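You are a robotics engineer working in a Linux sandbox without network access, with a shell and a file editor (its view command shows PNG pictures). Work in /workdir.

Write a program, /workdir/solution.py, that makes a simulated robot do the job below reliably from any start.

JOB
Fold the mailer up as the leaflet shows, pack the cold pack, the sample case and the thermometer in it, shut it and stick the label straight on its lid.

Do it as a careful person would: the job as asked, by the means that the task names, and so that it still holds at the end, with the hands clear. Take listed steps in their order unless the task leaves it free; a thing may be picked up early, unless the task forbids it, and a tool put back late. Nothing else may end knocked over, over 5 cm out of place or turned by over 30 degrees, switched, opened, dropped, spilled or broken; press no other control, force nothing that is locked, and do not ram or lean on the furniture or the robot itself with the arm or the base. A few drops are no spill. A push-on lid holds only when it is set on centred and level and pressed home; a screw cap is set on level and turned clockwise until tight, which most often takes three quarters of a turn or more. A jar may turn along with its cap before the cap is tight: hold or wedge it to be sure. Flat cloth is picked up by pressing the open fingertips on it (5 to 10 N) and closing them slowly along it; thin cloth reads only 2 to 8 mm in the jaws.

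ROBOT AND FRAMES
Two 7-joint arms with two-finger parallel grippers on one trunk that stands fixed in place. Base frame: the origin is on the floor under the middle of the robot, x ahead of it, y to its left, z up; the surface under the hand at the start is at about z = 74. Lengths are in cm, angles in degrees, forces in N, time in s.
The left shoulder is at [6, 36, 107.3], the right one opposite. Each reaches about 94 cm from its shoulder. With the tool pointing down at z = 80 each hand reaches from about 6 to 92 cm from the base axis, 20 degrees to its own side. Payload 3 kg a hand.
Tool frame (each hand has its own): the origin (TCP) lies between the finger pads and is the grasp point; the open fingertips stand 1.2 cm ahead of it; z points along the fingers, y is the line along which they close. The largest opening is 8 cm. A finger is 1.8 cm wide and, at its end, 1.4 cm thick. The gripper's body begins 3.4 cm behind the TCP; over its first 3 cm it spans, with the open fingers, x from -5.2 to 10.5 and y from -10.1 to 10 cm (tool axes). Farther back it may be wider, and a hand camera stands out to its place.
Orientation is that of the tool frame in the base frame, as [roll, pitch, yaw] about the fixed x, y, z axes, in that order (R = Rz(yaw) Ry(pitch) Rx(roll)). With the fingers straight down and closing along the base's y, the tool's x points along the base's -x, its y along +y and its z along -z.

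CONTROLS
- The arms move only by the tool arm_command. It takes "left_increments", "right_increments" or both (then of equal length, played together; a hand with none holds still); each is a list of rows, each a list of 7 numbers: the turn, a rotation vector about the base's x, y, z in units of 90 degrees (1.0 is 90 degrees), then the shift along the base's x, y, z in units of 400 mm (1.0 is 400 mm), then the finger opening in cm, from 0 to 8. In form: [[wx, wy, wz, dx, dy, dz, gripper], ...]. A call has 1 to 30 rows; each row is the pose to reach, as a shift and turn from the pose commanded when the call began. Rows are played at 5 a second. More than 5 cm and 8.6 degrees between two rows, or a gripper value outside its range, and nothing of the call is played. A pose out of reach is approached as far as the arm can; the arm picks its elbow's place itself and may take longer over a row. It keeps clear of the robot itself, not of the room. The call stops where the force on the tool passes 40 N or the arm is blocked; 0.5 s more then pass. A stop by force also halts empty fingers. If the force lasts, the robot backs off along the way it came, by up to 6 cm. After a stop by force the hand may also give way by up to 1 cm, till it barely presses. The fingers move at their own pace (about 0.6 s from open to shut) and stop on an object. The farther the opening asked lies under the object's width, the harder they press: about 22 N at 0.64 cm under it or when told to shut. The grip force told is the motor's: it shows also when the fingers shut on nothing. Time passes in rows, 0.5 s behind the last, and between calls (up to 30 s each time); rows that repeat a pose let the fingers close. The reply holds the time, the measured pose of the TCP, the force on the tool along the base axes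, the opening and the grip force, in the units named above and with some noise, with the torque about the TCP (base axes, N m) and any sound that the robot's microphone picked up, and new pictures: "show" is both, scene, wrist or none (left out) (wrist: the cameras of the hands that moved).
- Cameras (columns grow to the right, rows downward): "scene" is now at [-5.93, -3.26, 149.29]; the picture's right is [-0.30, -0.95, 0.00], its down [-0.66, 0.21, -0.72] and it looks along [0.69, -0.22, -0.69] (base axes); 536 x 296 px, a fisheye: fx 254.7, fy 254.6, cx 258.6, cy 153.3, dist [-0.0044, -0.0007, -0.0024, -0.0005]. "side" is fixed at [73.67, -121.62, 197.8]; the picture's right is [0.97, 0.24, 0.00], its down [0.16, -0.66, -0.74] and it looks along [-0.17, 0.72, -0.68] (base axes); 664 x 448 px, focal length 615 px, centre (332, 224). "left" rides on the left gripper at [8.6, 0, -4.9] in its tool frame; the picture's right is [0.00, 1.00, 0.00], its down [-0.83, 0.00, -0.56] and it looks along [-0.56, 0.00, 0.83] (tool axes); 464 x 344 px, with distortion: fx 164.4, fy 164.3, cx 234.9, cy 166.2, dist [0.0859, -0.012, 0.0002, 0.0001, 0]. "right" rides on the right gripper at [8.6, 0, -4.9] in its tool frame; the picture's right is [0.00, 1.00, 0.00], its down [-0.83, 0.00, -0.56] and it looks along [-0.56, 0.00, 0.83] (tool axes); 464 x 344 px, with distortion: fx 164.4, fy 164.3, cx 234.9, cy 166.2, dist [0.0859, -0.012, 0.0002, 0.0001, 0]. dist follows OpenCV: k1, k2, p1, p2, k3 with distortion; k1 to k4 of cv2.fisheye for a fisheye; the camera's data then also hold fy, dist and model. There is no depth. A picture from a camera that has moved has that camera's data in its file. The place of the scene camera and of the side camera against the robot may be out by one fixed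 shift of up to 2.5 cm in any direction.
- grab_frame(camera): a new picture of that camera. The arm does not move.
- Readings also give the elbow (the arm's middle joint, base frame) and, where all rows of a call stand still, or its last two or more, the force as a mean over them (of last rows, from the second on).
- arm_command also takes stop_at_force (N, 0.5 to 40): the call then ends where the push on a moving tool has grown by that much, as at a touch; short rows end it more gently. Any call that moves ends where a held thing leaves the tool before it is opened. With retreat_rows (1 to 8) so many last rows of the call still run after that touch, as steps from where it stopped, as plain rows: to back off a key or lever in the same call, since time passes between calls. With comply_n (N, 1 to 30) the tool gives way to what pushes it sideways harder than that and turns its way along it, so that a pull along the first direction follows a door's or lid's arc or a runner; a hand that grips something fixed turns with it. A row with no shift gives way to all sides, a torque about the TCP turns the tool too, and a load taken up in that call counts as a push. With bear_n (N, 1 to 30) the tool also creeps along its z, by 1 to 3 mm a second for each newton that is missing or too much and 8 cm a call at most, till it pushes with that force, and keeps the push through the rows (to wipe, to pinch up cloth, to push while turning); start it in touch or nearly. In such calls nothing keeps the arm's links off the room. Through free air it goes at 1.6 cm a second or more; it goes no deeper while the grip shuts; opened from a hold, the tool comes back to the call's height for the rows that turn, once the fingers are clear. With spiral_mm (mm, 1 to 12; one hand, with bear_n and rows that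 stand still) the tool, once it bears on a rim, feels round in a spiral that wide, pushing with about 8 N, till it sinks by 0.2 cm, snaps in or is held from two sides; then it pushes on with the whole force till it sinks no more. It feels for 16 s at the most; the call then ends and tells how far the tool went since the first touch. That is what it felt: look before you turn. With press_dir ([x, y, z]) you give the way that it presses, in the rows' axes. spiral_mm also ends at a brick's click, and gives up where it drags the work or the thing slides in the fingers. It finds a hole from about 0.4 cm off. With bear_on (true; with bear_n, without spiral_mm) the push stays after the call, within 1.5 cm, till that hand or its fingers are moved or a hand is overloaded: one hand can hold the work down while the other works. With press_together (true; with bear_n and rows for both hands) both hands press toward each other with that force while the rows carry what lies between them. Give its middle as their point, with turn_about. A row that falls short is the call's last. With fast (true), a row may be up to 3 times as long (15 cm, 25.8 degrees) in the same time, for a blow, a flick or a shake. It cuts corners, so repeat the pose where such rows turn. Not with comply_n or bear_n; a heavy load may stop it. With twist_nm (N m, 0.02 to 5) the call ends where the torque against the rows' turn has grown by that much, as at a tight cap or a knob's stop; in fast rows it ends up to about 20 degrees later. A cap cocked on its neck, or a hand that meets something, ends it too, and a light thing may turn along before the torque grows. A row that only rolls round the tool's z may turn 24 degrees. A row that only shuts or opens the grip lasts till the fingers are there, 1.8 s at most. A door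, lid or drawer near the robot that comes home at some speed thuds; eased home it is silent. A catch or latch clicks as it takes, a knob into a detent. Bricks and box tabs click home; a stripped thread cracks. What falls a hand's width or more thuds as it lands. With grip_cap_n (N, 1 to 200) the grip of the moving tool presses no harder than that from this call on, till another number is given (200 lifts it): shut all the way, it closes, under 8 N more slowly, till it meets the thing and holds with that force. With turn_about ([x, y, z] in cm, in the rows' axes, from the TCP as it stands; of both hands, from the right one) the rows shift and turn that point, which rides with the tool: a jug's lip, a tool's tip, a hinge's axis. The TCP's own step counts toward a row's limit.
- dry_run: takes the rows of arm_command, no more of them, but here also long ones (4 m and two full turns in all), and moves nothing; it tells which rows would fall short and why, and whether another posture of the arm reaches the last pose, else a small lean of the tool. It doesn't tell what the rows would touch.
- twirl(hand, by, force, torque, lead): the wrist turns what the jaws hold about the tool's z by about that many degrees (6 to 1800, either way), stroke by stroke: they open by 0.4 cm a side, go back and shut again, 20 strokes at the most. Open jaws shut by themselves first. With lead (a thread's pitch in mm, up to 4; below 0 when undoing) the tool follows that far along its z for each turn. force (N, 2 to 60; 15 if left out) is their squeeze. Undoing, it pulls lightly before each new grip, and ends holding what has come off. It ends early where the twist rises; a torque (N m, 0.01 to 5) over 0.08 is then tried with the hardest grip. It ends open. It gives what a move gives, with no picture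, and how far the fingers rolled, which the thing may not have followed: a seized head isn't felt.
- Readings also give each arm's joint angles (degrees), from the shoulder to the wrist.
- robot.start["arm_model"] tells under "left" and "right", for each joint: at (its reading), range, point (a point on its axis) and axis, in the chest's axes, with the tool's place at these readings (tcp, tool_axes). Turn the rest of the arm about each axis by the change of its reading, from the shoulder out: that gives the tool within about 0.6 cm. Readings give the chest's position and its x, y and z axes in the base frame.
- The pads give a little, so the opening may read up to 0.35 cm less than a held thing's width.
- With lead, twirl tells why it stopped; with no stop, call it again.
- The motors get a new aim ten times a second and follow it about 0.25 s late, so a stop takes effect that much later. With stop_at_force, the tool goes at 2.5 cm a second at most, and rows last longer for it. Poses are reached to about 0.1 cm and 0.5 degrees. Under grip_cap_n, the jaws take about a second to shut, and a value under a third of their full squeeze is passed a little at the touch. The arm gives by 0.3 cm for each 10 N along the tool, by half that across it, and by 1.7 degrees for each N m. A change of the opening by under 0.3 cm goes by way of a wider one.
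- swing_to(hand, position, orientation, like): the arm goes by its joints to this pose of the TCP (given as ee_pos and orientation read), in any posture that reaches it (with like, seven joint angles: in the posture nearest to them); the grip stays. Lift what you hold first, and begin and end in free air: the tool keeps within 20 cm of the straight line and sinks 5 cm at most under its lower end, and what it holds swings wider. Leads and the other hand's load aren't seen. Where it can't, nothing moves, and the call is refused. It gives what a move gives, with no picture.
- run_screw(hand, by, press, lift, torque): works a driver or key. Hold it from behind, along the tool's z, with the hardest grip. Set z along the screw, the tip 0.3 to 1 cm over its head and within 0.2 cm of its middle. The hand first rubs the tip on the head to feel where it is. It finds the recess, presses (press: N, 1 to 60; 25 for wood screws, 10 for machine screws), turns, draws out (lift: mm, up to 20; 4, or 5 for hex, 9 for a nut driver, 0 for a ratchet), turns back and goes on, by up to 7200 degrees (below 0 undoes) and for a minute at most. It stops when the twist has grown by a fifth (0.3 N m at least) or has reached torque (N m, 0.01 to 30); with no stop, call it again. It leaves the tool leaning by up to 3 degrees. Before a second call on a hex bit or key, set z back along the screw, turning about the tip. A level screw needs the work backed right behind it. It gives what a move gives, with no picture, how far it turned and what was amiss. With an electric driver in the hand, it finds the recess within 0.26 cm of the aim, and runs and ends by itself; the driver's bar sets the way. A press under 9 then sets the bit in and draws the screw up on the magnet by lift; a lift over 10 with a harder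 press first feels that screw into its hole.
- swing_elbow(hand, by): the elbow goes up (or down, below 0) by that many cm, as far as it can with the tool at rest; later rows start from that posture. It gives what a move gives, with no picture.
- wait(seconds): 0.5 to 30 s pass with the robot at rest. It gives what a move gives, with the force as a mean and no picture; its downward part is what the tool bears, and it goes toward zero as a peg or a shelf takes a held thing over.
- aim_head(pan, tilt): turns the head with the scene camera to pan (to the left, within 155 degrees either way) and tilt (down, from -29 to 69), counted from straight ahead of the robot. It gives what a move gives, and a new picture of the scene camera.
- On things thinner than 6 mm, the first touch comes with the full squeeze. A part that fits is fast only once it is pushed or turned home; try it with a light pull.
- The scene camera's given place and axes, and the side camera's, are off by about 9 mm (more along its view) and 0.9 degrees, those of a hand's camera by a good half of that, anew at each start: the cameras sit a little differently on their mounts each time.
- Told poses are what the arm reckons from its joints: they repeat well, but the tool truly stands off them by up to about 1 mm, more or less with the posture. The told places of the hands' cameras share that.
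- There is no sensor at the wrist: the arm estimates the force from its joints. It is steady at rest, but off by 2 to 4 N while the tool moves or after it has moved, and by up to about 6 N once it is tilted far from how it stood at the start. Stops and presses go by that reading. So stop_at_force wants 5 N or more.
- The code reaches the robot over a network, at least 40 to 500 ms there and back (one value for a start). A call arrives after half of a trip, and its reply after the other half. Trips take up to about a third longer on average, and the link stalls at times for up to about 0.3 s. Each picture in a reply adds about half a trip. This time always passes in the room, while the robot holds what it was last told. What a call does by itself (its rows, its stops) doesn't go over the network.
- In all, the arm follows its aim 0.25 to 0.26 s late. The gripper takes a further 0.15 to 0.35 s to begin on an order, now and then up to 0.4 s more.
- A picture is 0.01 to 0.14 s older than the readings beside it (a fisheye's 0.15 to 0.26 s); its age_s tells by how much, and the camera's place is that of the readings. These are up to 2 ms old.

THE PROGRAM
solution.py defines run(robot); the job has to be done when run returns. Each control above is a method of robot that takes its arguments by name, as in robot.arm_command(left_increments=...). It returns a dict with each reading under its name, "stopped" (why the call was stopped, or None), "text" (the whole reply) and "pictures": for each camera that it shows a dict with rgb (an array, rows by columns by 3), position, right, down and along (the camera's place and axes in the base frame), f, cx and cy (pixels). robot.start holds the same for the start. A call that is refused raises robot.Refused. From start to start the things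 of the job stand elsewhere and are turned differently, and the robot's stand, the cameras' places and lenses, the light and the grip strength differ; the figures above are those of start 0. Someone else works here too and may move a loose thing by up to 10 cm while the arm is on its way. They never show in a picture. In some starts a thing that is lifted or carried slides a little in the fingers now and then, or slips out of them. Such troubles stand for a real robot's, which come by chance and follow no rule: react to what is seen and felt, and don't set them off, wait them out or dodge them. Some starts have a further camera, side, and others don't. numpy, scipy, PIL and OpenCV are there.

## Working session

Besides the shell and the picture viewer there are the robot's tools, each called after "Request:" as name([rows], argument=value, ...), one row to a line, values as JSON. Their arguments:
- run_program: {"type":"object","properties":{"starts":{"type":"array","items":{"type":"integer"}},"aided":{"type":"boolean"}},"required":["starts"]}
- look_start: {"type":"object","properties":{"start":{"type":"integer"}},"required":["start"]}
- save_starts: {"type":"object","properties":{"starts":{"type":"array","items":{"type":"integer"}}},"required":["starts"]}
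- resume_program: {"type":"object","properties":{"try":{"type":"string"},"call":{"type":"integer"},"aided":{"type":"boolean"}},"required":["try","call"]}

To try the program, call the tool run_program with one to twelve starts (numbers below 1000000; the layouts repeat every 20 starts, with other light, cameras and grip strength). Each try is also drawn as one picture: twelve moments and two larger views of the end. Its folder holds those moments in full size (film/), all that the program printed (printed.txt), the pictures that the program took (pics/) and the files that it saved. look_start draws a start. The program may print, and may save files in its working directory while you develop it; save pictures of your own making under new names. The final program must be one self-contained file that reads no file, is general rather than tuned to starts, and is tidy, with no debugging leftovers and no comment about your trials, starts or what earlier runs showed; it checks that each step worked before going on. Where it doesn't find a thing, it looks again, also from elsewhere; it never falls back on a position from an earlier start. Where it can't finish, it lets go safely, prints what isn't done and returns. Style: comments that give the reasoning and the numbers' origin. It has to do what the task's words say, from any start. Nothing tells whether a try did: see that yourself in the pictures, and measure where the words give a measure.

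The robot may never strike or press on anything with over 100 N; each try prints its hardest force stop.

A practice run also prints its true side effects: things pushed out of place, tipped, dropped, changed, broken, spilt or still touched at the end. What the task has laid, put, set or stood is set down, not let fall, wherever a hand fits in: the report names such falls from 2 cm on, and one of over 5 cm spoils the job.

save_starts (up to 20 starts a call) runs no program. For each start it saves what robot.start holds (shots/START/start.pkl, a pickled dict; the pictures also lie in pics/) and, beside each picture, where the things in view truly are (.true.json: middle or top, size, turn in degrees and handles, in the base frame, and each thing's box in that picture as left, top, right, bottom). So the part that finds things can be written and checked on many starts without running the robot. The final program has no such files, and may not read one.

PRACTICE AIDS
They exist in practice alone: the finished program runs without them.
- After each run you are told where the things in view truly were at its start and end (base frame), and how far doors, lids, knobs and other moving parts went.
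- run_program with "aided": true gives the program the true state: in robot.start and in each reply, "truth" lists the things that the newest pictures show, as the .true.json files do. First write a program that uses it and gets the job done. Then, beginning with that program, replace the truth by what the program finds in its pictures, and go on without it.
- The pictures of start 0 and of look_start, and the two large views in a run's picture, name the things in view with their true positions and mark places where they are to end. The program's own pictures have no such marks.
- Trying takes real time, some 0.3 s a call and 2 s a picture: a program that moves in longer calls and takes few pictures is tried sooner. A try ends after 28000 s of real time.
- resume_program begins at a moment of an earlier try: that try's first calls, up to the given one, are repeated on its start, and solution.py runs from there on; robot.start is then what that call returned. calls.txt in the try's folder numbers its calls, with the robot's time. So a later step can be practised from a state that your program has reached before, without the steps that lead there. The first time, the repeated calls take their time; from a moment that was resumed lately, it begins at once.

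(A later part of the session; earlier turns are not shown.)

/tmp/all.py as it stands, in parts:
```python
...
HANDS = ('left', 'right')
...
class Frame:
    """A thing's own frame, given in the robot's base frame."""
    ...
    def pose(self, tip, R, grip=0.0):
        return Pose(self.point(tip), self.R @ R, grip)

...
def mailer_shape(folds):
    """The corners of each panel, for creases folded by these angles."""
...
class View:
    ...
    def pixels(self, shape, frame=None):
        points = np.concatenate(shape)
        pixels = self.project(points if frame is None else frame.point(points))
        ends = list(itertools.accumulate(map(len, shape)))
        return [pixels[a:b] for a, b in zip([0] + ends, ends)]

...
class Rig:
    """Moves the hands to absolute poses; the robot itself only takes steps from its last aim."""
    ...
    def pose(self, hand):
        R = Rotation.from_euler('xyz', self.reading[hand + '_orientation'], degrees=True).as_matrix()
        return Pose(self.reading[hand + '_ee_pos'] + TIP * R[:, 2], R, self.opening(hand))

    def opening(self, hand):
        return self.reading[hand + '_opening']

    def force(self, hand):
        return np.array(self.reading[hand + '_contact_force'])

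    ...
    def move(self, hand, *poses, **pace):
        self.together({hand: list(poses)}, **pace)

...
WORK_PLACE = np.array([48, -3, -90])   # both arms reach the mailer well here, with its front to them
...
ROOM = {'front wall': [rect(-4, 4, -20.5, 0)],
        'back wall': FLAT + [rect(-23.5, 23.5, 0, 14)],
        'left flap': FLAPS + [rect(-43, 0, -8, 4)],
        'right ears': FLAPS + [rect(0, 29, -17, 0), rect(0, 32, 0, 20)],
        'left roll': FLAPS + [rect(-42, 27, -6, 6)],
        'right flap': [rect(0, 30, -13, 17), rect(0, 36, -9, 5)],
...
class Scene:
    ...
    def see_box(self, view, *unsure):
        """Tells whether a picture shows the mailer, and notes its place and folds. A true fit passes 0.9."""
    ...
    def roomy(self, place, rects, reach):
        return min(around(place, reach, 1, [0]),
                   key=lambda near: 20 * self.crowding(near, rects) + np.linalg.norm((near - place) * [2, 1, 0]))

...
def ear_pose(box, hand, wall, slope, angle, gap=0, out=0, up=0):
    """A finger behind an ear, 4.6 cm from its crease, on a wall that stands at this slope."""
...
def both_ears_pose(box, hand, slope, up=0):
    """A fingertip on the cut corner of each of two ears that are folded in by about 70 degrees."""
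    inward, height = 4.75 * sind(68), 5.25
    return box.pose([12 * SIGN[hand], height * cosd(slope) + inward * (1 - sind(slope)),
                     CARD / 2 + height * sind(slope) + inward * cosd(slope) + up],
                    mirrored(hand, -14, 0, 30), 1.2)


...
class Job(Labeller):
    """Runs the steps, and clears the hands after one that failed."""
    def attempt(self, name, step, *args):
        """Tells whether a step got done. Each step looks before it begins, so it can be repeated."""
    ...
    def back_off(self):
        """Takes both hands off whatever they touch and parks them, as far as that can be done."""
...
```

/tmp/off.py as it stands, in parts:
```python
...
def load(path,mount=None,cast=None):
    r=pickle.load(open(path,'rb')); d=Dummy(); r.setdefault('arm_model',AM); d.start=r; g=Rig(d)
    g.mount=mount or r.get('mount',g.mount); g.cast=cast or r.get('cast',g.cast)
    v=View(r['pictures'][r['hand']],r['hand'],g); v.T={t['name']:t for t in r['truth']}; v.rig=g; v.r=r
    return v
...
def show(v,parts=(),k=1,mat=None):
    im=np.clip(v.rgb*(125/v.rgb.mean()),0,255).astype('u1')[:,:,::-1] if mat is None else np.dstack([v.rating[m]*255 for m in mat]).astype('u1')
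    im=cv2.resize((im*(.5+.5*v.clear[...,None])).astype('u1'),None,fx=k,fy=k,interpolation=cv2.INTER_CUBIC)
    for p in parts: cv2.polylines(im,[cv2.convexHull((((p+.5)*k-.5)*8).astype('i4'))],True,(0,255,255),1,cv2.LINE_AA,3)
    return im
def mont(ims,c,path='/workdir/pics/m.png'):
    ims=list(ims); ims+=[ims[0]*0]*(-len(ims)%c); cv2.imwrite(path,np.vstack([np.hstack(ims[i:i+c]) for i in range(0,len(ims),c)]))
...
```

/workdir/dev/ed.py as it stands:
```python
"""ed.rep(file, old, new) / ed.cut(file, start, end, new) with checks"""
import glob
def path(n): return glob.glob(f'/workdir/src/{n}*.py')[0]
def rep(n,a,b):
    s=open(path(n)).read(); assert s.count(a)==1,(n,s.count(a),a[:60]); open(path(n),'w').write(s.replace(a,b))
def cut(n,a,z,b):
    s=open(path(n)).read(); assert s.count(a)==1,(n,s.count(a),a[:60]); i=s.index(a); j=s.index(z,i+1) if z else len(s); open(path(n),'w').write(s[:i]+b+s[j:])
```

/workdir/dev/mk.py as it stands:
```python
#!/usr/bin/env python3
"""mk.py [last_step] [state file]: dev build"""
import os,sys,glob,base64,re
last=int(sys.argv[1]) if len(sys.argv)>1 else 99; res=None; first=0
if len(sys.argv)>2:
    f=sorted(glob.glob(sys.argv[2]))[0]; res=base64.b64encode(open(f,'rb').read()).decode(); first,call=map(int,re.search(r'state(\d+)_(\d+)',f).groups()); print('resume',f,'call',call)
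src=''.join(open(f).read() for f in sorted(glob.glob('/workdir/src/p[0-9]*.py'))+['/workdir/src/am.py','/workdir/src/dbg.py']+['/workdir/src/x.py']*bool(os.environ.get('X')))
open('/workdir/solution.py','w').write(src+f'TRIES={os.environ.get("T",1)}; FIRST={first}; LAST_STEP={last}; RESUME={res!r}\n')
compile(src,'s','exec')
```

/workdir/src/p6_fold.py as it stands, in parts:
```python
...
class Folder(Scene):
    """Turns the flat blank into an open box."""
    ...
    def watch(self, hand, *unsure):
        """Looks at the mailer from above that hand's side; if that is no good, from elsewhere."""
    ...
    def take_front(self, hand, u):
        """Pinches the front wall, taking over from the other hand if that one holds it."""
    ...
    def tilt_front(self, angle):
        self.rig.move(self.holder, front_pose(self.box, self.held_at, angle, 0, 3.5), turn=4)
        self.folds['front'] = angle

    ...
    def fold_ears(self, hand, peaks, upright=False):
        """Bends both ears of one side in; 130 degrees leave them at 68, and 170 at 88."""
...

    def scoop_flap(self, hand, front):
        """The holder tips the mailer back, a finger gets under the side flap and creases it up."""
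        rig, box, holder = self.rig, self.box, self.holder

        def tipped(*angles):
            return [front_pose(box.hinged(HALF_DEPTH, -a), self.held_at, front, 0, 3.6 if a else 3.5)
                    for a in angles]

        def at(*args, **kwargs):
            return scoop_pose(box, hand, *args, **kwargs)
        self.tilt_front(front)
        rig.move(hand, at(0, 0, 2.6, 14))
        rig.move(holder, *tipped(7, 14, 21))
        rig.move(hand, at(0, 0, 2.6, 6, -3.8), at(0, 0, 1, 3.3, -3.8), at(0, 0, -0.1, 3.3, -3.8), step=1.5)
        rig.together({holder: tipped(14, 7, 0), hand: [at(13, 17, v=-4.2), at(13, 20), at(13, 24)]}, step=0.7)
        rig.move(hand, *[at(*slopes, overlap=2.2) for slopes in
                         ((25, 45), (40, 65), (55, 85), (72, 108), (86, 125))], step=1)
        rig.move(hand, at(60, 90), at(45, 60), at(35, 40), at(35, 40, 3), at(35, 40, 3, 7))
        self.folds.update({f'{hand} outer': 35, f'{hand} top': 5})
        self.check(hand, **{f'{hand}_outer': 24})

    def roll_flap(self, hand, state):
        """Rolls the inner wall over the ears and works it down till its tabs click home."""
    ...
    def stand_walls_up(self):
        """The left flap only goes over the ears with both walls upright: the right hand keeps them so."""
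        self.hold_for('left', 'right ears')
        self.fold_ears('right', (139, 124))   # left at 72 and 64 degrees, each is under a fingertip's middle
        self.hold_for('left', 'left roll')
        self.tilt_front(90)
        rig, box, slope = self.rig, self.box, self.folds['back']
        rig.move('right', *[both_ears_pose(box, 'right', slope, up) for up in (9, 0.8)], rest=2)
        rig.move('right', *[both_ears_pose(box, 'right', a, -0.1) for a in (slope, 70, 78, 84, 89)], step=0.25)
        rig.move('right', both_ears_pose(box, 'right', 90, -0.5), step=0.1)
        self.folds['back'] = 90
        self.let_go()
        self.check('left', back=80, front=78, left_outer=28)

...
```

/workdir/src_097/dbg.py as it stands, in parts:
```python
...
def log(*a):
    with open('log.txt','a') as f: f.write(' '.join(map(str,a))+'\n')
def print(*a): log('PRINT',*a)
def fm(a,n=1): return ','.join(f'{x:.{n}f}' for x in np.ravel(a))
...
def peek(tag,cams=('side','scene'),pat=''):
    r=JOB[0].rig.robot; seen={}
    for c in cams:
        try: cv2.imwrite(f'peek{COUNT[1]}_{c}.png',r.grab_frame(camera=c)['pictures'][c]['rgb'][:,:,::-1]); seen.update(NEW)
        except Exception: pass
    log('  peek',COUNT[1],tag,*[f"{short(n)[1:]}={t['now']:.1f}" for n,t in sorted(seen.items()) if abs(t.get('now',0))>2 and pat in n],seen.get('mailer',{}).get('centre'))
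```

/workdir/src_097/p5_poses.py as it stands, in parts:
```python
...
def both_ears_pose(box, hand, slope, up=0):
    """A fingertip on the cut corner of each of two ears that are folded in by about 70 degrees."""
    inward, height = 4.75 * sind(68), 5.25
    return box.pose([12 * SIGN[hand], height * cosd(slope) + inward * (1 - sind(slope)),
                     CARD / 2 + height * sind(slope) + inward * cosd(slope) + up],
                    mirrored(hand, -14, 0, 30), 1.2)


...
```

```bash
cd /workdir && cat > src/x.py <<'E'

def run(robot):
    job=Job(Rig(robot)); rig=job.rig
    rig.mount={h:np.zeros(6) for h in HANDS}
    rig.aim={h:rig.pose(h) for h in HANDS}
    job.box=Frame(*job.roomy(WORK_PLACE,ROOM['left roll'],22))
    rig.aim['right']=both_ears_pose(job.box,'right',90,-0.5); rig.aim['left']=rig.aim['left']._replace(grip=8)
    job.holder=None
    job.folds.update({'front':62,'back':56,'left front ear':89,'left back ear':89,'right front ear':70,'right back ear':75,'left outer':44,'left top':5})
    def tell(tag):
        log(tag,*[f"{h} {fm(rig.pose(h).tip,2)} f {fm(rig.force(h),0)} o{rig.opening(h)}" for h in HANDS])
        peek('',('scene','right'),'back')
    job.way=lambda *a:[]
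    try:
        job.back_off()
        job.take_front('left',-7); job.tilt_front(75); job.watch('right'); tell('held')
        slope=job.folds['back']
        def at(*a): return ear_pose(job.box,'right','back',slope,*a)
        for low in (25,0):
            rig.move('right',at(90,-2.8,0,10),at(90,-2.8))
            rig.move('right',*[at(a,-2.2) for a in np.linspace(85,low,9)],step=1); tell('bent %d'%low)
            rig.move('right',*[at(a,-2.2) for a in np.linspace(low,85,7)],at(90,-2.8),at(90,-2.8,0,10)); tell('free')
    except Failed as e: log('FAIL',e); tell('stop')
E
X=1 T=1 dev/mk.py 6 'runs/095_start105/state3_132.pkl'
```

```text
resume runs/095_start105/state3_132.pkl call 132
```

Request:
resume_program(try="097_start145", call=324, aided=true)

```text
start 145: the program crashed; ended at 646 s after 11 calls; force stops 0; side effects: none; picture: runs/102_start145/film.png
truly, at the start (base frame, cm): mailer middle [37.0, -1.4, 74.1], turned -85.0 degrees; cold pack middle [48.1, 35.5, 74.9], turned -144.0 degrees; mailer inside top [37.4, -1.4, 74.3], turned -85.0 degrees; sample case middle [34.5, 32.2, 75.0], turned -101.0 degrees; thermometer middle [57.7, 28.6, 74.8], turned -161.0 degrees; label middle [60.8, -24.7, 81.5], turned -81.0 degrees; mailer back wall middle [46.5, -0.6, 74.1], turned to -0.0 degrees (shut 90.0, open 0.0); mailer right back ear middle [47.4, -13.5, 74.1], turned to 0.0 degrees (shut 90.0, open 0.0); mailer lid middle [55.8, 0.1, 74.1], turned to -0.0 degrees (shut 90.0, open 0.0); mailer right lid wing middle [56.9, -11.4, 74.1], turned to 0.0 degrees (shut 90.0, open 0.0); mailer right outer wall middle [38.0, -14.9, 74.1], turned to 0.0 degrees (shut 90.0, open 0.0); mailer right wall top middle [38.3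, -18.3, 74.1], turned to 0.0 degrees (shut 90.0, open 0.0); mailer tuck flap middle [64.8, 0.8, 74.1], turned to -0.0 degrees (shut 90.0, open 0.0); mailer left back ear middle [45.3, 12.2, 74.1], turned to 0.0 degrees (shut 90.0, open 0.0); mailer left lid wing middle [55.0, 11.6, 74.1], turned to 0.0 degrees (shut 90.0, open 0.0); mailer right inner wall middle [38.6, -21.8, 74.1], turned to 0.0 degrees (shut 90.0, open 0.0)
truly, at the end (base frame, cm): mailer middle [47.3, 0.3, 74.1], turned -93.0 degrees; cold pack middle [61.2, 39.7, 74.9], turned -144.0 degrees; mailer inside top [47.7, 0.3, 74.3], turned -93.0 degrees; sample case middle [73.1, 31.9, 75.0], turned -101.0 degrees; thermometer middle [58.7, 22.1, 74.8], turned -153.0 degrees; label middle [60.8, -24.7, 81.5], turned -81.0 degrees; mailer left front ear middle [42.5, 10.4, 78.2], turned to 92.7 degrees (shut 90.0, open 0.0); mailer front wall middle [39.4, 0.7, 76.9], turned to 62.1 degrees (shut 90.0, open 0.0); mailer left inner wall middle [48.2, 17.9, 81.1], turned to 1.2 degrees (shut 90.0, open 0.0); mailer left wall top middle [48.1, 15.5, 78.7], turned to 1.1 degrees (shut 90.0, open 0.0); mailer left outer wall middle [47.9, 12.9, 76.3], turned to 43.0 degrees (shut 90.0, open 0.0); mailer left back ear middle [52.9, 9.9, 78.1], turned to 91.2 degrees (shut 90.0, open 0.0); mailer right lid wing middle [58.5, -11.9, 85.6], turned to 0.3 degrees (shut 90.0, open 0.0); mailer left lid wing middle [59.7, 11.2, 85.6], turned to 0.2 degrees (shut 90.0, open 0.0); mailer lid middle [59.1, -0.3, 85.5], turned to 0.2 degrees (shut 90.0, open 0.0); mailer right front ear middle [41.2, -10.5, 78.1], turned to 67.9 degrees (shut 90.0, open 0.0)
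truly, parts that move: mailer back wall turns from 90 (shut) to 0 (open) degrees: -0 at the start, -0 to 84.6 on the way, 64.3 at the end; mailer right back ear turns from 90 (shut) to 0 (open) degrees: 0 at the start, 0 to 76.9 on the way, 71.7 at the end; mailer lid turns from 90 (shut) to 0 (open) degrees: -0 at the start, -0 to 0.2 on the way, 0.2 at the end; mailer right lid wing turns from 90 (shut) to 0 (open) degrees: 0 at the start, 0 to 0.3 on the way, 0.3 at the end; mailer right outer wall turns from 90 (shut) to 0 (open) degrees: 0 at the start, 0 to 0.3 on the way, 0.3 at the end; mailer right wall top turns from 90 (shut) to 0 (open) degrees: 0 at the start, -0.2 to 0 on the way, -0.2 at the end; mailer tuck flap turns from 90 (shut) to 0 (open) degrees: -0 at the start, -0 to 0.1 on the way, 0.1 at the end; mailer left back ear turns from 90 (shut) to 0 (open) degrees: 0 at the start, 0 to 91.2 on the way, 91.2 at the end
Traceback (most recent call last):
  File "solution.py", line 2181, in run
    job.take_front('left',-7); job.tilt_front(75); job.watch('right'); tell('held')
    ~~~~~~~~~~~~~~^^^^^^^^^^^
  File "solution.py", line 1240, in take_front
    self.approach(hand, lambda box: front_pose(box, u, 80, 8, 10))
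    ~~~~~~~~~~~~~^^^^^^^^^^^^^^^^^^^^^^^^^^^^^^^^^^^^^^^^^^^^^^^^^
  File "solution.py", line 1210, in approach
    self.watch(OTHER[hand])
    ~~~~~~~~~~^^^^^^^^^^^^^
  File "solution.py", line 1190, in watch
    view = self.rig.look_at(hand, self.box.point([0, 2, 4]) - 3 * s * Y, -s * azimuth, pitch, distance)
  File "solution.py", line 769, in look_at
    return self.look(hand)
           ~~~~~~~~~^^^^^^
  File "solution.py", line 2113, in look
    pickle.dump(r,open(f'k{COUNT[0]:03d}.pkl','wb'))
    ~~~~~~~~~~~^^^^^^^^^^^^^^^^^^^^^^^^^^^^^^^^^^^^^
AttributeError: Can't get local object 'run.<locals>.<lambda>'
```

```bash
cd /workdir; cat runs/102*/log.txt | cut -c1-200 | head -40; ls runs/102*/ | grep peek
```

```text
cat: 'runs/102*/log.txt': No such file or directory
```

```bash
cd /workdir && sed -i '/job.way=lambda/d' src/x.py && X=1 T=1 dev/mk.py 6 'runs/095_start105/state3_132.pkl'
```

```text
resume runs/095_start105/state3_132.pkl call 132
```

Request:
resume_program(try="097_start145", call=324, aided=true)

```text
start 145: the program ran to its end; ended at 689 s after 35 calls; force stops 0; side effects: send box front is still touched; picture: runs/103_start145/film.png
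truly, at the start (base frame, cm): mailer middle [37.0, -1.4, 74.1], turned -85.0 degrees; cold pack middle [48.1, 35.5, 74.9], turned -144.0 degrees; mailer inside top [37.4, -1.4, 74.3], turned -85.0 degrees; sample case middle [34.5, 32.2, 75.0], turned -101.0 degrees; thermometer middle [57.7, 28.6, 74.8], turned -161.0 degrees; label middle [60.8, -24.7, 81.5], turned -81.0 degrees; mailer back wall middle [46.5, -0.6, 74.1], turned to -0.0 degrees (shut 90.0, open 0.0); mailer right back ear middle [47.4, -13.5, 74.1], turned to 0.0 degrees (shut 90.0, open 0.0); mailer lid middle [55.8, 0.1, 74.1], turned to -0.0 degrees (shut 90.0, open 0.0); mailer right lid wing middle [56.9, -11.4, 74.1], turned to 0.0 degrees (shut 90.0, open 0.0); mailer right outer wall middle [38.0, -14.9, 74.1], turned to 0.0 degrees (shut 90.0, open 0.0); mailer right wall top middle [38.3, -18.3, 74.1], turned to 0.0 degrees (shut 90.0, open 0.0); mailer tuck flap middle [64.8, 0.8, 74.1], turned to -0.0 degrees (shut 90.0, open 0.0); mailer left back ear middle [45.3, 12.2, 74.1], turned to 0.0 degrees (shut 90.0, open 0.0); mailer left lid wing middle [55.0, 11.6, 74.1], turned to 0.0 degrees (shut 90.0, open 0.0); mailer right inner wall middle [38.6, -21.8, 74.1], turned to 0.0 degrees (shut 90.0, open 0.0)
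truly, at the end (base frame, cm): mailer middle [47.3, 0.4, 74.2], turned -92.0 degrees; cold pack middle [61.2, 39.7, 74.9], turned -144.0 degrees; mailer inside top [47.7, 0.4, 74.3], turned -92.0 degrees; sample case middle [73.1, 31.9, 75.0], turned -101.0 degrees; thermometer middle [58.7, 22.1, 74.8], turned -153.0 degrees; label middle [69.0, -23.5, 81.6], turned -61.0 degrees; mailer left front ear middle [43.3, 10.4, 77.8], turned to 92.6 degrees (shut 90.0, open 0.0); mailer front wall middle [40.1, 0.7, 77.2], turned to 74.7 degrees (shut 90.0, open 0.0); mailer left outer wall middle [47.8, 13.0, 76.3], turned to 42.8 degrees (shut 90.0, open 0.0); mailer left wall top middle [47.9, 15.6, 78.7], turned to 1.1 degrees (shut 90.0, open 0.0); mailer right lid wing middle [62.0, -11.8, 83.4], turned to 0.3 degrees (shut 90.0, open 0.0); mailer right back ear middle [54.7, -12.6, 77.0], turned to 18.2 degrees (shut 90.0, open 0.0); mailer left inner wall middle [48.0, 18.0, 81.1], turned to 1.1 degrees (shut 90.0, open 0.0); mailer left back ear middle [54.1, 10.1, 78.3], turned to 91.2 degrees (shut 90.0, open 0.0); mailer right front ear middle [42.3, -10.5, 77.8], turned to 67.9 degrees (shut 90.0, open 0.0); mailer right outer wall middle [46.8, -13.1, 74.2], turned to 0.2 degrees (shut 90.0, open 0.0)
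truly, parts that move: mailer back wall turns from 90 (shut) to 0 (open) degrees: -0 at the start, -0 to 84.6 on the way, 61.3 at the end; mailer right back ear turns from 90 (shut) to 0 (open) degrees: 0 at the start, -4 to 76.8 on the way, 18.2 at the end; mailer lid turns from 90 (shut) to 0 (open) degrees: -0 at the start, -0 to 0.1 on the way, 0.1 at the end; mailer right lid wing turns from 90 (shut) to 0 (open) degrees: 0 at the start, 0 to 0.3 on the way, 0.3 at the end; mailer right outer wall turns from 90 (shut) to 0 (open) degrees: 0 at the start, 0 to 0.3 on the way, 0.2 at the end; mailer right wall top turns from 90 (shut) to 0 (open) degrees: 0 at the start, -0.2 to 0 on the way, -0.2 at the end; mailer tuck flap turns from 90 (shut) to 0 (open) degrees: -0 at the start, -0 to 0.1 on the way, 0.1 at the end; mailer left back ear turns from 90 (shut) to 0 (open) degrees: 0 at the start, 0 to 91.2 on the way, 91.2 at the end
```

```bash
cd /workdir; cat runs/103*/log.txt | cut -c1-200 | head -40; ls runs/103*/ | grep peek
```

```text
  k18r 0.88 47,0,-92 err 0.1,-0.1,0.6 F=66/62 LFE=90/93 LBE=94/91 LO=38/43 RFE=69/68
  k19r 0.87 47,0,-92 err 0.1,-0.1,0.8 B=44/65
  k20r 0.93 47,0,-92 err -0.0,-0.1,0.3 F=78/74 B=41/61
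held left 40.29,7.39,77.59 f -2,0,5 o0.3 right 44.40,-18.74,97.96 f 0,0,-1 o7.99
  peek 153  BW=61.3 LBE=91.2 [47.3, 0.3, 74.2]
bent 25 left 40.28,7.41,77.59 f -0,-1,4 o0.3 right 56.98,-18.22,77.62 f -11,-2,-2 o7.99
  peek 157  RBE=8.6 [47.3, 0.4, 74.1]
free left 40.29,7.41,77.59 f -1,0,4 o0.3 right 52.15,-12.57,88.19 f -0,-0,-3 o7.99
  peek 160  LBE=91.2 RBE=32.0 [47.3, 0.4, 74.1]
bent 0 left 40.29,7.41,77.58 f 0,0,4 o0.3 right 59.47,-18.57,76.82 f -12,-5,-0 o7.99
  peek 164  RBE=-4.0 [47.4, 0.4, 74.1]
free left 40.28,7.41,77.58 f 1,-1,2 o0.3 right 52.13,-12.58,88.12 f -1,-0,-3 o7.99
  peek 167  LBE=91.2 RBE=18.2 [47.3, 0.4, 74.2]
peek151_scene.png
peek152_right.png
peek155_scene.png
peek156_right.png
peek158_scene.png
peek159_right.png
peek162_scene.png
peek163_right.png
peek165_scene.png
peek166_right.png
```

```bash
cd /workdir && cat > dev/t.py <<'E'
import pickle,glob,sys
for d in sorted(glob.glob('runs/101_start*')):
    out=[]
    for f in sorted(glob.glob(d+'/k*.pkl')):
        r=pickle.load(open(f,'rb')); s=r['state']
        t={x['name']:x for x in r['truth']}.get('mailer back wall',{}).get('now')
        if s['folds']['back']>30 and not s['locked']: out.append(f"{s['folds']['back']:.0f}/{t and round(t)}")
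    print(d[-8:],*out)
E
python3 dev/t.py; python3 -c "
import pickle,cv2
r=pickle.load(open('runs/103_start145/k020.pkl','rb')); cv2.imwrite('pics/m.png',cv2.resize(r['pictures']['right']['rgb'][:,:,::-1],None,fx=2,fy=2))"
```

```text
start107 60/55 55/55 55/55 54/55 54/53 53/53 53/55 55/58 57/59 58/59 90/91
start109 60/55 55/56 56/56 56/56 56/49 51/49 50/51 52/55 55/59 58/59 90/92
start121 60/55 55/56 55/56 55/56 55/48 50/48 50/51 52/54 54/58 57/58 90/92
start145 60/56 56/56 56/56 56/57 57/50 52/50 52/53 54/56 56/59 58/59 90/92
_start60 60/55 56/58 57/58 57/58 57/52 54/52 54/55 56/58 57/60 59/59 90/92
_start62 60/56 56/57 57/57 57/57 57/49 52/49 51/53 54/58 57/60 59/60 90/92
_start65 60/55 55/56 56/56 56/56 56/50 52/50 52/53 54/57 56/59 57/59 90/90
_start74 60/54 54/57 56/57 56/56 56/49 51/49 50/52 53/56 55/58 57/58 90/91
```

View /workdir/pics/m.png

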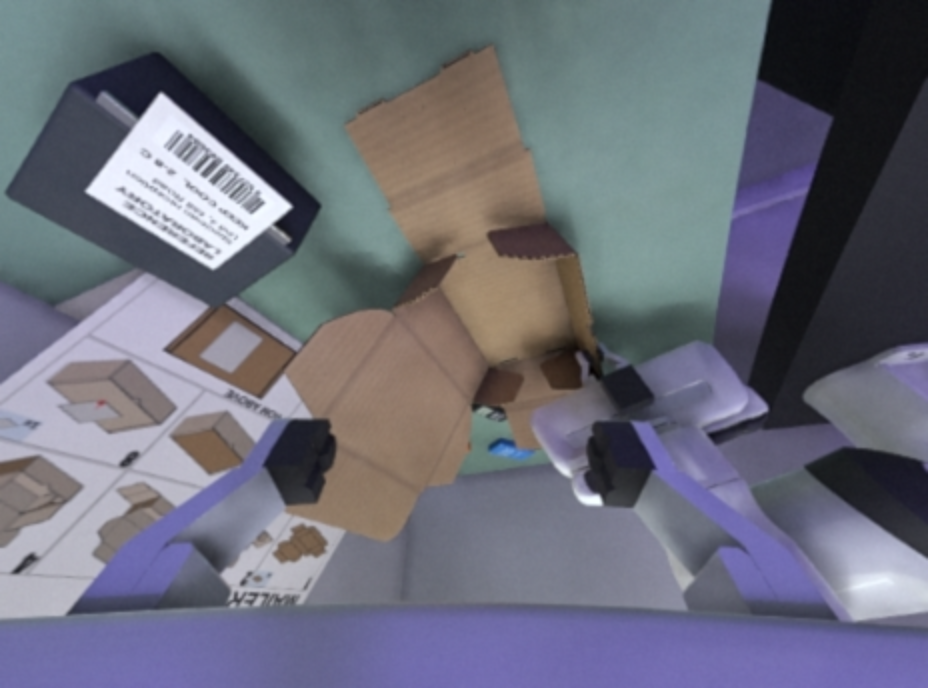

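```bash
cd /workdir && cat dev/off.py | head -40; python3 -c "
import pickle
for k in (18,19,20):
    r=pickle.load(open(f'runs/103_start145/k0{k}.pkl','rb')); print({n:round(a) for n,a in r['state']['folds'].items()}, r['cast'])
r=pickle.load(open(f'runs/101_start145/k020.pkl','rb')); print(r['cast'],r['mount'])
"; sed -n 137,197p src/p2_vision.py
```

```text
"""offline helpers"""
import sys,pickle,glob,os,time; os.environ['OMP_NUM_THREADS']=os.environ['OPENBLAS_NUM_THREADS']='1'
SRC=''.join(open(f).read() for f in sorted(glob.glob('/workdir/src/p[0-9]*.py'))); open('/tmp/all.py','w').write(SRC); exec(compile(SRC,'/tmp/all.py','exec'))
exec(open('/workdir/src/am.py').read())
def fm(a,n=1): return ','.join(f'{x:.{n}f}' for x in np.ravel(a))
class Dummy: pass
def load(path,mount=None,cast=None):
    r=pickle.load(open(path,'rb')); d=Dummy(); r.setdefault('arm_model',AM); d.start=r; g=Rig(d)
    g.mount=mount or r.get('mount',g.mount); g.cast=cast or r.get('cast',g.cast)
    v=View(r['pictures'][r['hand']],r['hand'],g); v.T={t['name']:t for t in r['truth']}; v.rig=g; v.r=r
    return v
def tf(v,n='mailer',z=74): t=v.T[n]; return Frame(*t['centre'][:2],t['yaw'],z)
def show(v,parts=(),k=1,mat=None):
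    im=np.clip(v.rgb*(125/v.rgb.mean()),0,255).astype('u1')[:,:,::-1] if mat is None else np.dstack([v.rating[m]*255 for m in mat]).astype('u1')
    im=cv2.resize((im*(.5+.5*v.clear[...,None])).astype('u1'),None,fx=k,fy=k,interpolation=cv2.INTER_CUBIC)
    for p in parts: cv2.polylines(im,[cv2.convexHull((((p+.5)*k-.5)*8).astype('i4'))],True,(0,255,255),1,cv2.LINE_AA,3)
    return im
def mont(ims,c,path='/workdir/pics/m.png'):
    ims=list(ims); ims+=[ims[0]*0]*(-len(ims)%c); cv2.imwrite(path,np.vstack([np.hstack(ims[i:i+c]) for i in range(0,len(ims),c)]))
def job(v):
    d=dict(v.r['state']); j=Labeller(v.rig)
    for k in('count','mount','cast','aim'): d.pop(k)
    j.items={n:Frame(*p) for n,p in d.pop('items').items()}
    for k in('box','label'): d[k]=d[k] and Frame(*d[k])
    vars(j).update(d); return j
def K(run,k): return load(glob.glob(f'/workdir/runs/{run}/k{k:03d}.pkl')[0])

def moves(p):
    f=open(glob.glob(f'/workdir/runs/{p}/moves.pkl')[0],'rb'); out=[]
    while True:
        try: out.append(pickle.load(f))
        except EOFError: return out
{'front': 62, 'back': 56, 'lid': -1, 'tuck': 0, 'left front ear': 89, 'left back ear': 89, 'left outer': 44, 'left top': 5, 'left inner': 0, 'left wing': 2, 'right front ear': 70, 'right back ear': 75, 'right outer': -1, 'right top': 0, 'right inner': 0, 'right wing': -1} {'left': array([-0.10017191,  0.06628965,  5.0667644 ], dtype=float32), 'right': array([-0.14695817,  0.03354585,  5.084811  ], dtype=float32)}
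{'front': 66, 'back': 45, 'lid': 27, 'tuck': -11, 'left front ear': 90, 'left back ear': 94, 'left outer': 38, 'left top': -4, 'left inner': 0, 'left wing': 3, 'right front ear': 69, 'right back ear': 75, 'right outer': -2, 'right top': 0, 'right inner': 0, 'right wing': 7} {'left': array([-0.10017191,  0.06628965,  5.0667644 ], dtype=float32), 'right': array([-0.14695817,  0.03354585,  5.084811  ], dtype=float32)}
{'front': 75, 'back': 44, 'lid': 28, 'tuck': -11, 'left front ear': 90, 'left back ear': 94, 'left outer': 39, 'left top': -4, 'left inner': 0, 'left wing': 4, 'right front ear': 69, 'right back ear': 75, 'right outer': -3, 'right top': 0, 'right inner': 0, 'right wing': 8} {'left': array([-0.10017191,  0.06628965,  5.0667644 ], dtype=float32), 'right': array([-0.14695817,  0.03354585,  5.084811  ], dtype=float32)}
{'left': array([-0.1470042 ,  0.05823209,  4.8229566 ], dtype=float32), 'right': array([-0.18303713,  0.03597198,  4.8262076 ], dtype=float32)} {'left': array([ 0.05629056,  0.12731389,  0.58496061,  0.3486041 , -0.42395922,
        0.27580181]), 'right': array([ 0.33657595,  0.61845088, -0.52918813,  0.05074462,  0.06206492,
        0.33576759])}
def on_outline(corners, spots):
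    a, b = corners[spots[:, 0].astype(int)], corners[spots[:, 1].astype(int)]
    return a + spots[:, 2:] * (b - a)


def fit_outline(views, material, draw, guess, spread, reaches=(9, 6, 4, 3)):
    """Adjusts numbers till the outlines that draw() makes of them lie on the pictures' edges.

    spread tells how far each number may be off its guess. Returns the numbers, and the share of
    the outline that lies on an edge, to two thirds of the last reach (pixels).
    """
    values = guess = np.array(guess, float)
    share = 0
    for reach in reaches:
        matches, total = [], 0
        for k, (view, parts) in enumerate(zip(views, draw(values))):
            spots, normals = view.outline(parts)
            total += len(spots)
            if len(spots):
                points = on_outline(np.concatenate(parts), spots)
                offset, found = view.edges(points, normals, material, reach)
                matches.append((k, spots[found], normals[found],
                                ((points * normals).sum(1) + offset)[found]))
        if sum(len(match[1]) for match in matches) < 8:
            return guess, 0

        def misses(values):
            corners = [np.concatenate(parts) for parts in draw(values)]
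            return np.concatenate([(on_outline(corners[k], spots) * normals).sum(1) - edge
                                   for k, spots, normals, edge in matches])

        def cost(values):   # Cauchy's loss on the edges, since some of them are false ones
            miss, scale = misses(values), reach / 3
            return np.r_[np.sign(miss) * scale * np.sqrt(np.log1p((miss / scale) ** 2)),
                         2 * (values - guess) / spread]
        values = least_squares(cost, values, x_scale=spread, max_nfev=12).x
        share = np.sum(np.abs(misses(values)) < reach * 2 / 3) / total
    return values, share


def search(view, material, shape, places, z=TABLE_Z, step=2.0):
    """The (x, y, yaw) at which a shape covers most of its material, starting from some places."""
    def score(place):
        return view.cover(material, shape, Frame(*place, z))

    def climb(place):
        for size in (step, step / 2, step / 4):
            for _ in range(10):
                best = max((place + np.multiply(move, size) for move in
                            itertools.product((0, -1, 1), (0, -1, 1), (0, -4, 4))), key=score)
                if np.array_equal(best, place):
                    break
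                place = best
        return place
    return max(map(climb, sorted(map(np.array, places), key=score)[-3:]), key=score)


def around(place, reach, step, turns):
    shifts = np.arange(-reach, reach + 0.01, step)
    return [place + np.array(move) for move in itertools.product(shifts, shifts, turns)]
```

```bash
cd /workdir/dev && cat > t.py <<'E'
from off import *
r=pickle.load(open('/workdir/runs/101_start145/k020.pkl','rb'))
ims=[]
for own in (0,1):
  for prior in (56,90):
    f=None
    for k in (18,19,20):
        v=load(f'/workdir/runs/103_start145/k0{k}.pkl',*( (r['mount'],r['cast']) if own else ())); j=job(v)
        if f is None: j.folds['back']=prior; j.folds['front']=62 if prior==56 else 90
        else: j.folds={**f,'front':j.folds['front']}
        sh=[]; fb=j.fit_box
        def spy(*a): x=fb(*a); sh.append(round(x[1],2)); return x
        j.fit_box=spy; ok=j.see_box(v); f=j.folds
        print(own,prior,k,ok,*sh,{n:round(f[n]) for n in('front','back','lid','tuck','right back ear')})
        if own and prior==90 and k!=19: ims.append(show(v,v.pixels(mailer_shape(f),j.box),1.3))
mont(ims,2)
E
python3 t.py
```

```text
0 56 18 True 0.8 0.8 0.81 0.81 0.85 0.88 {'front': 66, 'back': 45, 'lid': 27, 'tuck': -11, 'right back ear': 75}
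0 56 19 True 0.86 0.86 0.87 0.87 0.87 0.87 {'front': 67, 'back': 44, 'lid': 28, 'tuck': -11, 'right back ear': 75}
0 56 20 True 0.9 0.9 0.93 0.93 {'front': 78, 'back': 41, 'lid': 26, 'tuck': -10, 'right back ear': 75}
0 90 18 True 0.43 0.63 0.81 0.81 0.86 0.87 {'front': 64, 'back': 70, 'lid': -8, 'tuck': 0, 'right back ear': 75}
0 90 19 True 0.88 0.87 0.86 0.86 0.88 0.89 {'front': 65, 'back': 71, 'lid': -8, 'tuck': -1, 'right back ear': 75}
0 90 20 True 0.86 0.86 0.86 0.84 0.84 0.87 {'front': 76, 'back': 68, 'lid': -10, 'tuck': -2, 'right back ear': 75}
1 56 18 True 0.97 {'front': 62, 'back': 63, 'lid': 3, 'tuck': 0, 'right back ear': 75}
1 56 19 True 0.99 {'front': 63, 'back': 63, 'lid': 3, 'tuck': 0, 'right back ear': 75}
1 56 20 True 0.96 {'front': 75, 'back': 61, 'lid': 0, 'tuck': 0, 'right back ear': 75}
1 90 18 True 0.45 0.45 0.99 0.99 {'front': 62, 'back': 66, 'lid': 0, 'tuck': 0, 'right back ear': 75}
1 90 19 True 0.98 {'front': 63, 'back': 66, 'lid': 0, 'tuck': 0, 'right back ear': 75}
1 90 20 True 0.97 {'front': 75, 'back': 63, 'lid': -2, 'tuck': 0, 'right back ear': 75}
```

```bash
cd /workdir/dev && cat > e.py <<'E'
from ed import *
rep('p6',"""        self.fold_ears('right', (139, 124))   # left at 72 and 64 degrees, each is under a fingertip's middle
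""","""        if self.folds['right back ear'] > 40:   # a try that failed may have left it too far in
            self.open_back_ear('right')
        self.fold_ears('right', (136, 124))   # left at about 70 and 64 degrees, each is under a fingertip's middle
""")
rep('p6',"""    def scoop_flap(self, hand, front):
""","""    def open_back_ear(self, hand):
        \"\"\"Draws a back ear out again from its inner side; bent back to 25 degrees, it stays at under 50.\"\"\"
        def at(*args):
            return ear_pose(self.box, hand, 'back', min(self.folds['back'], 75), *args)
        way_in = [at(90, -2.8, 0, 10), at(90, -2.8)]
        arc = [at(angle, -2.2) for angle in np.linspace(85, 25, 9)]   # 2.2: the card and the leaning finger
        self.tilt_front(75)
        self.rig.move(hand, *way_in)
        self.rig.move(hand, *arc, step=1)
        self.rig.move(hand, *arc[::-1], *way_in[::-1])

    def scoop_flap(self, hand, front):
""")
rep('p5',"folded in by about 70 degrees","folded in by 60 to 70 degrees")
E
python3 e.py; cd ..; cat > src/x.py <<'E'

def run(robot):
    job=Job(Rig(robot)); rig=job.rig
    rig.aim={h:rig.pose(h) for h in HANDS}
    job.box=Frame(*job.roomy(WORK_PLACE,ROOM['left roll'],22))
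    rig.aim['right']=both_ears_pose(job.box,'right',90,-0.5); rig.aim['left']=rig.aim['left']._replace(grip=8)
    job.holder=None
    job.folds.update({'front':94,'back':85,'right front ear':72,'right back ear':67})
    def tell(tag):
        log(tag,*[f"{h} {fm(rig.pose(h).tip,2)} f {fm(rig.force(h),0)} o{rig.opening(h)}" for h in HANDS])
        peek('',('scene','right'),'back')
    ob=Folder.open_back_ear
    def spy(s,h): tell('before'); ob(s,h); tell('opened')
    Folder.open_back_ear=spy
    try: job.roll_flap('left','raised')
    except Failed as e: log('FAIL',e); job.back_off()
    log('done',job.attempt('lock',job.lock_side,'left')); tell('end')
E
X=1 T=4 dev/mk.py 6 'runs/101_start145/state6_*.pkl'
```

```text
resume runs/101_start145/state6_239.pkl call 239
```

Request:
resume_program(try="097_start145", call=324, aided=true)

```text
start 145: the program ran to its end; ended at 1472 s after 416 calls; force stops 2, the hardest at 52 N; side effects: none; picture: runs/104_start145/film.png
truly, at the start (base frame, cm): mailer middle [37.0, -1.4, 74.1], turned -85.0 degrees; cold pack middle [48.1, 35.5, 74.9], turned -144.0 degrees; mailer inside top [37.4, -1.4, 74.3], turned -85.0 degrees; sample case middle [34.5, 32.2, 75.0], turned -101.0 degrees; thermometer middle [57.7, 28.6, 74.8], turned -161.0 degrees; label middle [60.8, -24.7, 81.5], turned -81.0 degrees; mailer back wall middle [46.5, -0.6, 74.1], turned to -0.0 degrees (shut 90.0, open 0.0); mailer right back ear middle [47.4, -13.5, 74.1], turned to 0.0 degrees (shut 90.0, open 0.0); mailer lid middle [55.8, 0.1, 74.1], turned to -0.0 degrees (shut 90.0, open 0.0); mailer right lid wing middle [56.9, -11.4, 74.1], turned to 0.0 degrees (shut 90.0, open 0.0); mailer right outer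 wall middle [38.0, -14.9, 74.1], turned to 0.0 degrees (shut 90.0, open 0.0); mailer right wall top middle [38.3, -18.3, 74.1], turned to 0.0 degrees (shut 90.0, open 0.0); mailer tuck flap middle [64.8, 0.8, 74.1], turned to -0.0 degrees (shut 90.0, open 0.0); mailer left back ear middle [45.3, 12.2, 74.1], turned to 0.0 degrees (shut 90.0, open 0.0); mailer left lid wing middle [55.0, 11.6, 74.1], turned to 0.0 degrees (shut 90.0, open 0.0); mailer right inner wall middle [38.6, -21.8, 74.1], turned to 0.0 degrees (shut 90.0, open 0.0)
truly, at the end (base frame, cm): mailer middle [46.8, 1.6, 74.1], turned -89.0 degrees; cold pack middle [61.2, 39.7, 74.9], turned -144.0 degrees; mailer inside top [47.2, 1.6, 74.3], turned -89.0 degrees; sample case middle [73.1, 31.9, 75.0], turned -101.0 degrees; thermometer middle [58.7, 22.1, 74.8], turned -153.0 degrees; label middle [60.8, -24.7, 81.5], turned -81.0 degrees; mailer left wall top middle [46.6, 16.2, 79.2], turned to 37.2 degrees (shut 90.0, open 0.0); mailer left inner wall middle [46.7, 13.5, 80.9], turned to 67.8 degrees (shut 90.0, open 0.0); mailer left lid wing middle [60.8, 13.4, 84.2], turned to -0.8 degrees (shut 90.0, open 0.0); mailer right inner wall middle [47.2, -18.8, 74.2], turned to 0.0 degrees (shut 90.0, open 0.0); mailer left outer wall middle [46.7, 14.1, 76.5], turned to 47.9 degrees (shut 90.0, open 0.0); label feeder middle [64.3, -24.2, 77.7], turned -81.0 degrees; mailer right lid wing middle [61.2, -9.7, 84.2], turned to -0.1 degrees (shut 90.0, open 0.0); mailer left back ear middle [52.7, 12.0, 78.3], turned to 85.0 degrees (shut 90.0, open 0.0); mailer left front ear middle [41.4, 11.8, 78.2], turned to 84.9 degrees (shut 90.0, open 0.0); mailer right wall top middle [47.1, -15.3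, 74.2], turned to 0.1 degrees (shut 90.0, open 0.0)
truly, parts that move: mailer back wall turns from 90 (shut) to 0 (open) degrees: -0 at the start, -0 to 92.1 on the way, 52.3 at the end; mailer right back ear turns from 90 (shut) to 0 (open) degrees: 0 at the start, 0 to 122.3 on the way, 48.8 at the end; mailer lid turns from 90 (shut) to 0 (open) degrees: -0 at the start, -0.3 to 0.3 on the way, 0.2 at the end; mailer right lid wing turns from 90 (shut) to 0 (open) degrees: 0 at the start, -0.3 to 0.3 on the way, -0.1 at the end; mailer right outer wall turns from 90 (shut) to 0 (open) degrees: 0 at the start, 0 to 0.7 on the way, 0.5 at the end; mailer right wall top turns from 90 (shut) to 0 (open) degrees: 0 at the start, -0.2 to 0.1 on the way, 0.1 at the end; mailer tuck flap turns from 90 (shut) to 0 (open) degrees: -0 at the start, -0 to 0.1 on the way, 0 at the end; mailer left back ear turns from 90 (shut) to 0 (open) degrees: 0 at the start, 0 to 95.5 on the way, 85 at the end
```

```bash
cd /workdir; cat runs/104*/log.txt | cut -c1-200 | head -60; grep open_back_ear runs/104*/trace.txt | grep -o "^[0-9]*\| r:.*" | paste - - | head
```

```text
   TEXT 243 roll_flap:1479 stopped in row 12 (left hand): the force on the tool passed its limit at 42 N (the readings are from after the stop); the commanded pose is now the measured one
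   TEXT 245 roll_flap:1485 stopped in row 5 (left hand): the force on the tool passed its limit at 52 N (the readings are from after the stop); the commanded pose is now the measured one
FAIL the arm stopped: stopped in row 5 (left hand): the force on the tool passed its limit at 52 N (the readings are from after the stop); the commanded pose is now the measured one
  k29l 1.00 47,-0,-95 err 0.0,0.0,0.1 F=61/62 B=61 LFE=90/93 LBE=90/92 LO=50/50 LT=54/15 LI=-3/43
  k30r 0.97 47,-0,-95 err 0.2,-0.1,-0.4 B=61/59 RFE=72/71
  k31r 0.95 47,-0,-95 err 0.2,-0.1,-0.4
  k32r 0.96 48,16,-90 err 0.1,0.0,-0.3 F=82/82
before left 41.05,22.96,77.65 f -0,-0,2 o0.3 right 42.63,-2.73,97.93 f -1,-1,-2 o7.99
  peek 277  BW=59.2 LBE=91.4 [47.9, 15.8, 74.2]
opened left 40.63,23.03,77.55 f -2,1,5 o0.3 right 51.47,3.52,87.74 f -0,-1,-2 o7.99
  peek 283  LBE=91.4 RBE=50.3 [48.0, 15.9, 74.2]
  k33r 0.96 48,16,-90 err 0.2,-0.0,-0.3 F=75/75 RFE=70/74 RBE=64
  k34r 0.95 48,-0,-90 err 0.1,0.0,-0.2 F=82/82
  k35l 0.98 48,0,-90 err -0.0,0.2,0.5 F=94/90 B=94/92 LO=51 RBE=64/65
PRINT A try to lock failed: the tabs of the left wall have not clicked.
  k36l 0.97 48,2,-91 err -0.1,0.0,0.1 F=63/62 B=66/65 LFE=89/81 LBE=90/85 LO=52/51 LT=55/35 LI=29/68
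  k37r 1.00 48,2,-91 err 0.1,0.0,-0.3
  k38r 0.98 48,2,-91 err 0.1,-0.0,-0.4
  k39r 0.95 48,16,-90 err 0.1,-0.1,-0.4 F=82/82 B=63/60
before left 41.13,22.98,77.61 f -1,-2,1 o0.3 right 42.68,-2.63,97.99 f -2,0,-2 o7.99
  peek 407  BW=60.0 LBE=85.3 [48.0, 16.0, 74.2]
opened left 40.71,22.99,77.53 f -0,-2,1 o0.3 right 51.16,3.55,87.58 f -1,-0,-2 o7.99
  peek 413  LBE=85.3 RBE=49.2 [48.0, 16.0, 74.2]
  k40r 0.95 48,16,-90 err 0.2,-0.0,-0.4 F=75/75 RFE=70/76 RBE=64
  k41r 0.95 48,-0,-90 err 0.1,-0.0,-0.2 F=83/82
  k42l 0.98 48,0,-89 err -0.1,0.1,-0.1 F=111/90 B=95/92 LO=50 RBE=64/63
PRINT A try to lock failed: the tabs of the left wall have not clicked.
  k43l 0.95 48,0,-89 err 0.2,0.1,0.2 F=82/84 B=88 LFE=89/90 LBE=88/90 LO=90/90 LT=55/72 LI=85/107
PRINT A try to lock failed: the tabs of the left wall have not clicked.
  k44l 0.97 48,0,-89 err 0.1,0.1,-0.4 F=63/64 B=68 LFE=89/76 LBE=88/84 LO=53/52 LT=55/38 LI=64/67
  k45r 0.97 48,0,-90 err 0.2,-0.0,-0.7
  k46r 0.97 48,0,-90 err 0.2,-0.0,-0.7 B=69/66
  k47r 0.96 48,16,-90 err 0.2,0.0,-0.2 F=82/82 B=65/61 LFE=89/80
before left 41.15,23.03,77.66 f -1,-2,2 o0.3 right 42.62,-2.69,98.01 f -1,0,-2 o7.96
  peek 611  BW=60.7 LBE=84.4 [48.0, 16.0, 74.2]
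opened left 40.66,23.05,77.52 f -1,-0,1 o0.3 right 50.98,3.54,87.60 f -0,0,-2 o7.96
  peek 617  LBE=84.4 RBE=48.3 [48.0, 16.0, 74.2]
  k48r 0.94 48,16,-91 err 0.2,-0.0,-0.5 F=75/75 RFE=70/77 RBE=64
  k49r 0.95 48,-0,-90 err 0.2,-0.0,-0.3 F=82/81
  k50l 0.97 48,0,-94 err -0.1,0.1,-0.4 F=89/87 B=63/59 LO=51 RBE=64/63
PRINT A try to lock failed: the back panel stands at 63 degrees only.
done False
end left 47.02,31.01,102.04 f -1,-1,0 o7.96 right 47.01,-30.99,102.02 f -1,1,-3 o4.18
  peek 655  LBE=85.0 [46.8, 1.6, 74.1]
278	 r:42.52,-3.02,99.12 f-2,0,-2 o7.99 q11,145,14,30,-35
279	 r:51.27,3.15,78.90 f-2,-0,-2 o7.99 q16,125,36,3,14
280	 r:56.71,-2.30,79.04 f-1,1,-2 o7.99 q27,127,14,-7,-20
281	 r:51.30,3.11,88.85 f-0,-1,-2 o7.99 q8,129,30,14,23
408	 r:42.53,-2.94,99.12 f-2,0,-2 o7.99 q8,145,14,30,-35
409	 r:51.03,3.24,78.82 f-1,0,-3 o7.99 q15,125,38,3,12
410	 r:56.46,-2.23,78.99 f-2,0,-2 o7.99 q27,127,17,-8,-23
411	 r:50.99,3.14,88.69 f-1,-0,-2 o7.99 q6,129,32,14,22
612	 r:42.51,-2.98,99.15 f-2,1,-2 o7.96 q8,145,14,30,-35
613	 r:50.83,3.16,78.72 f-2,0,-2 o7.96 q16,125,38,3,12
```

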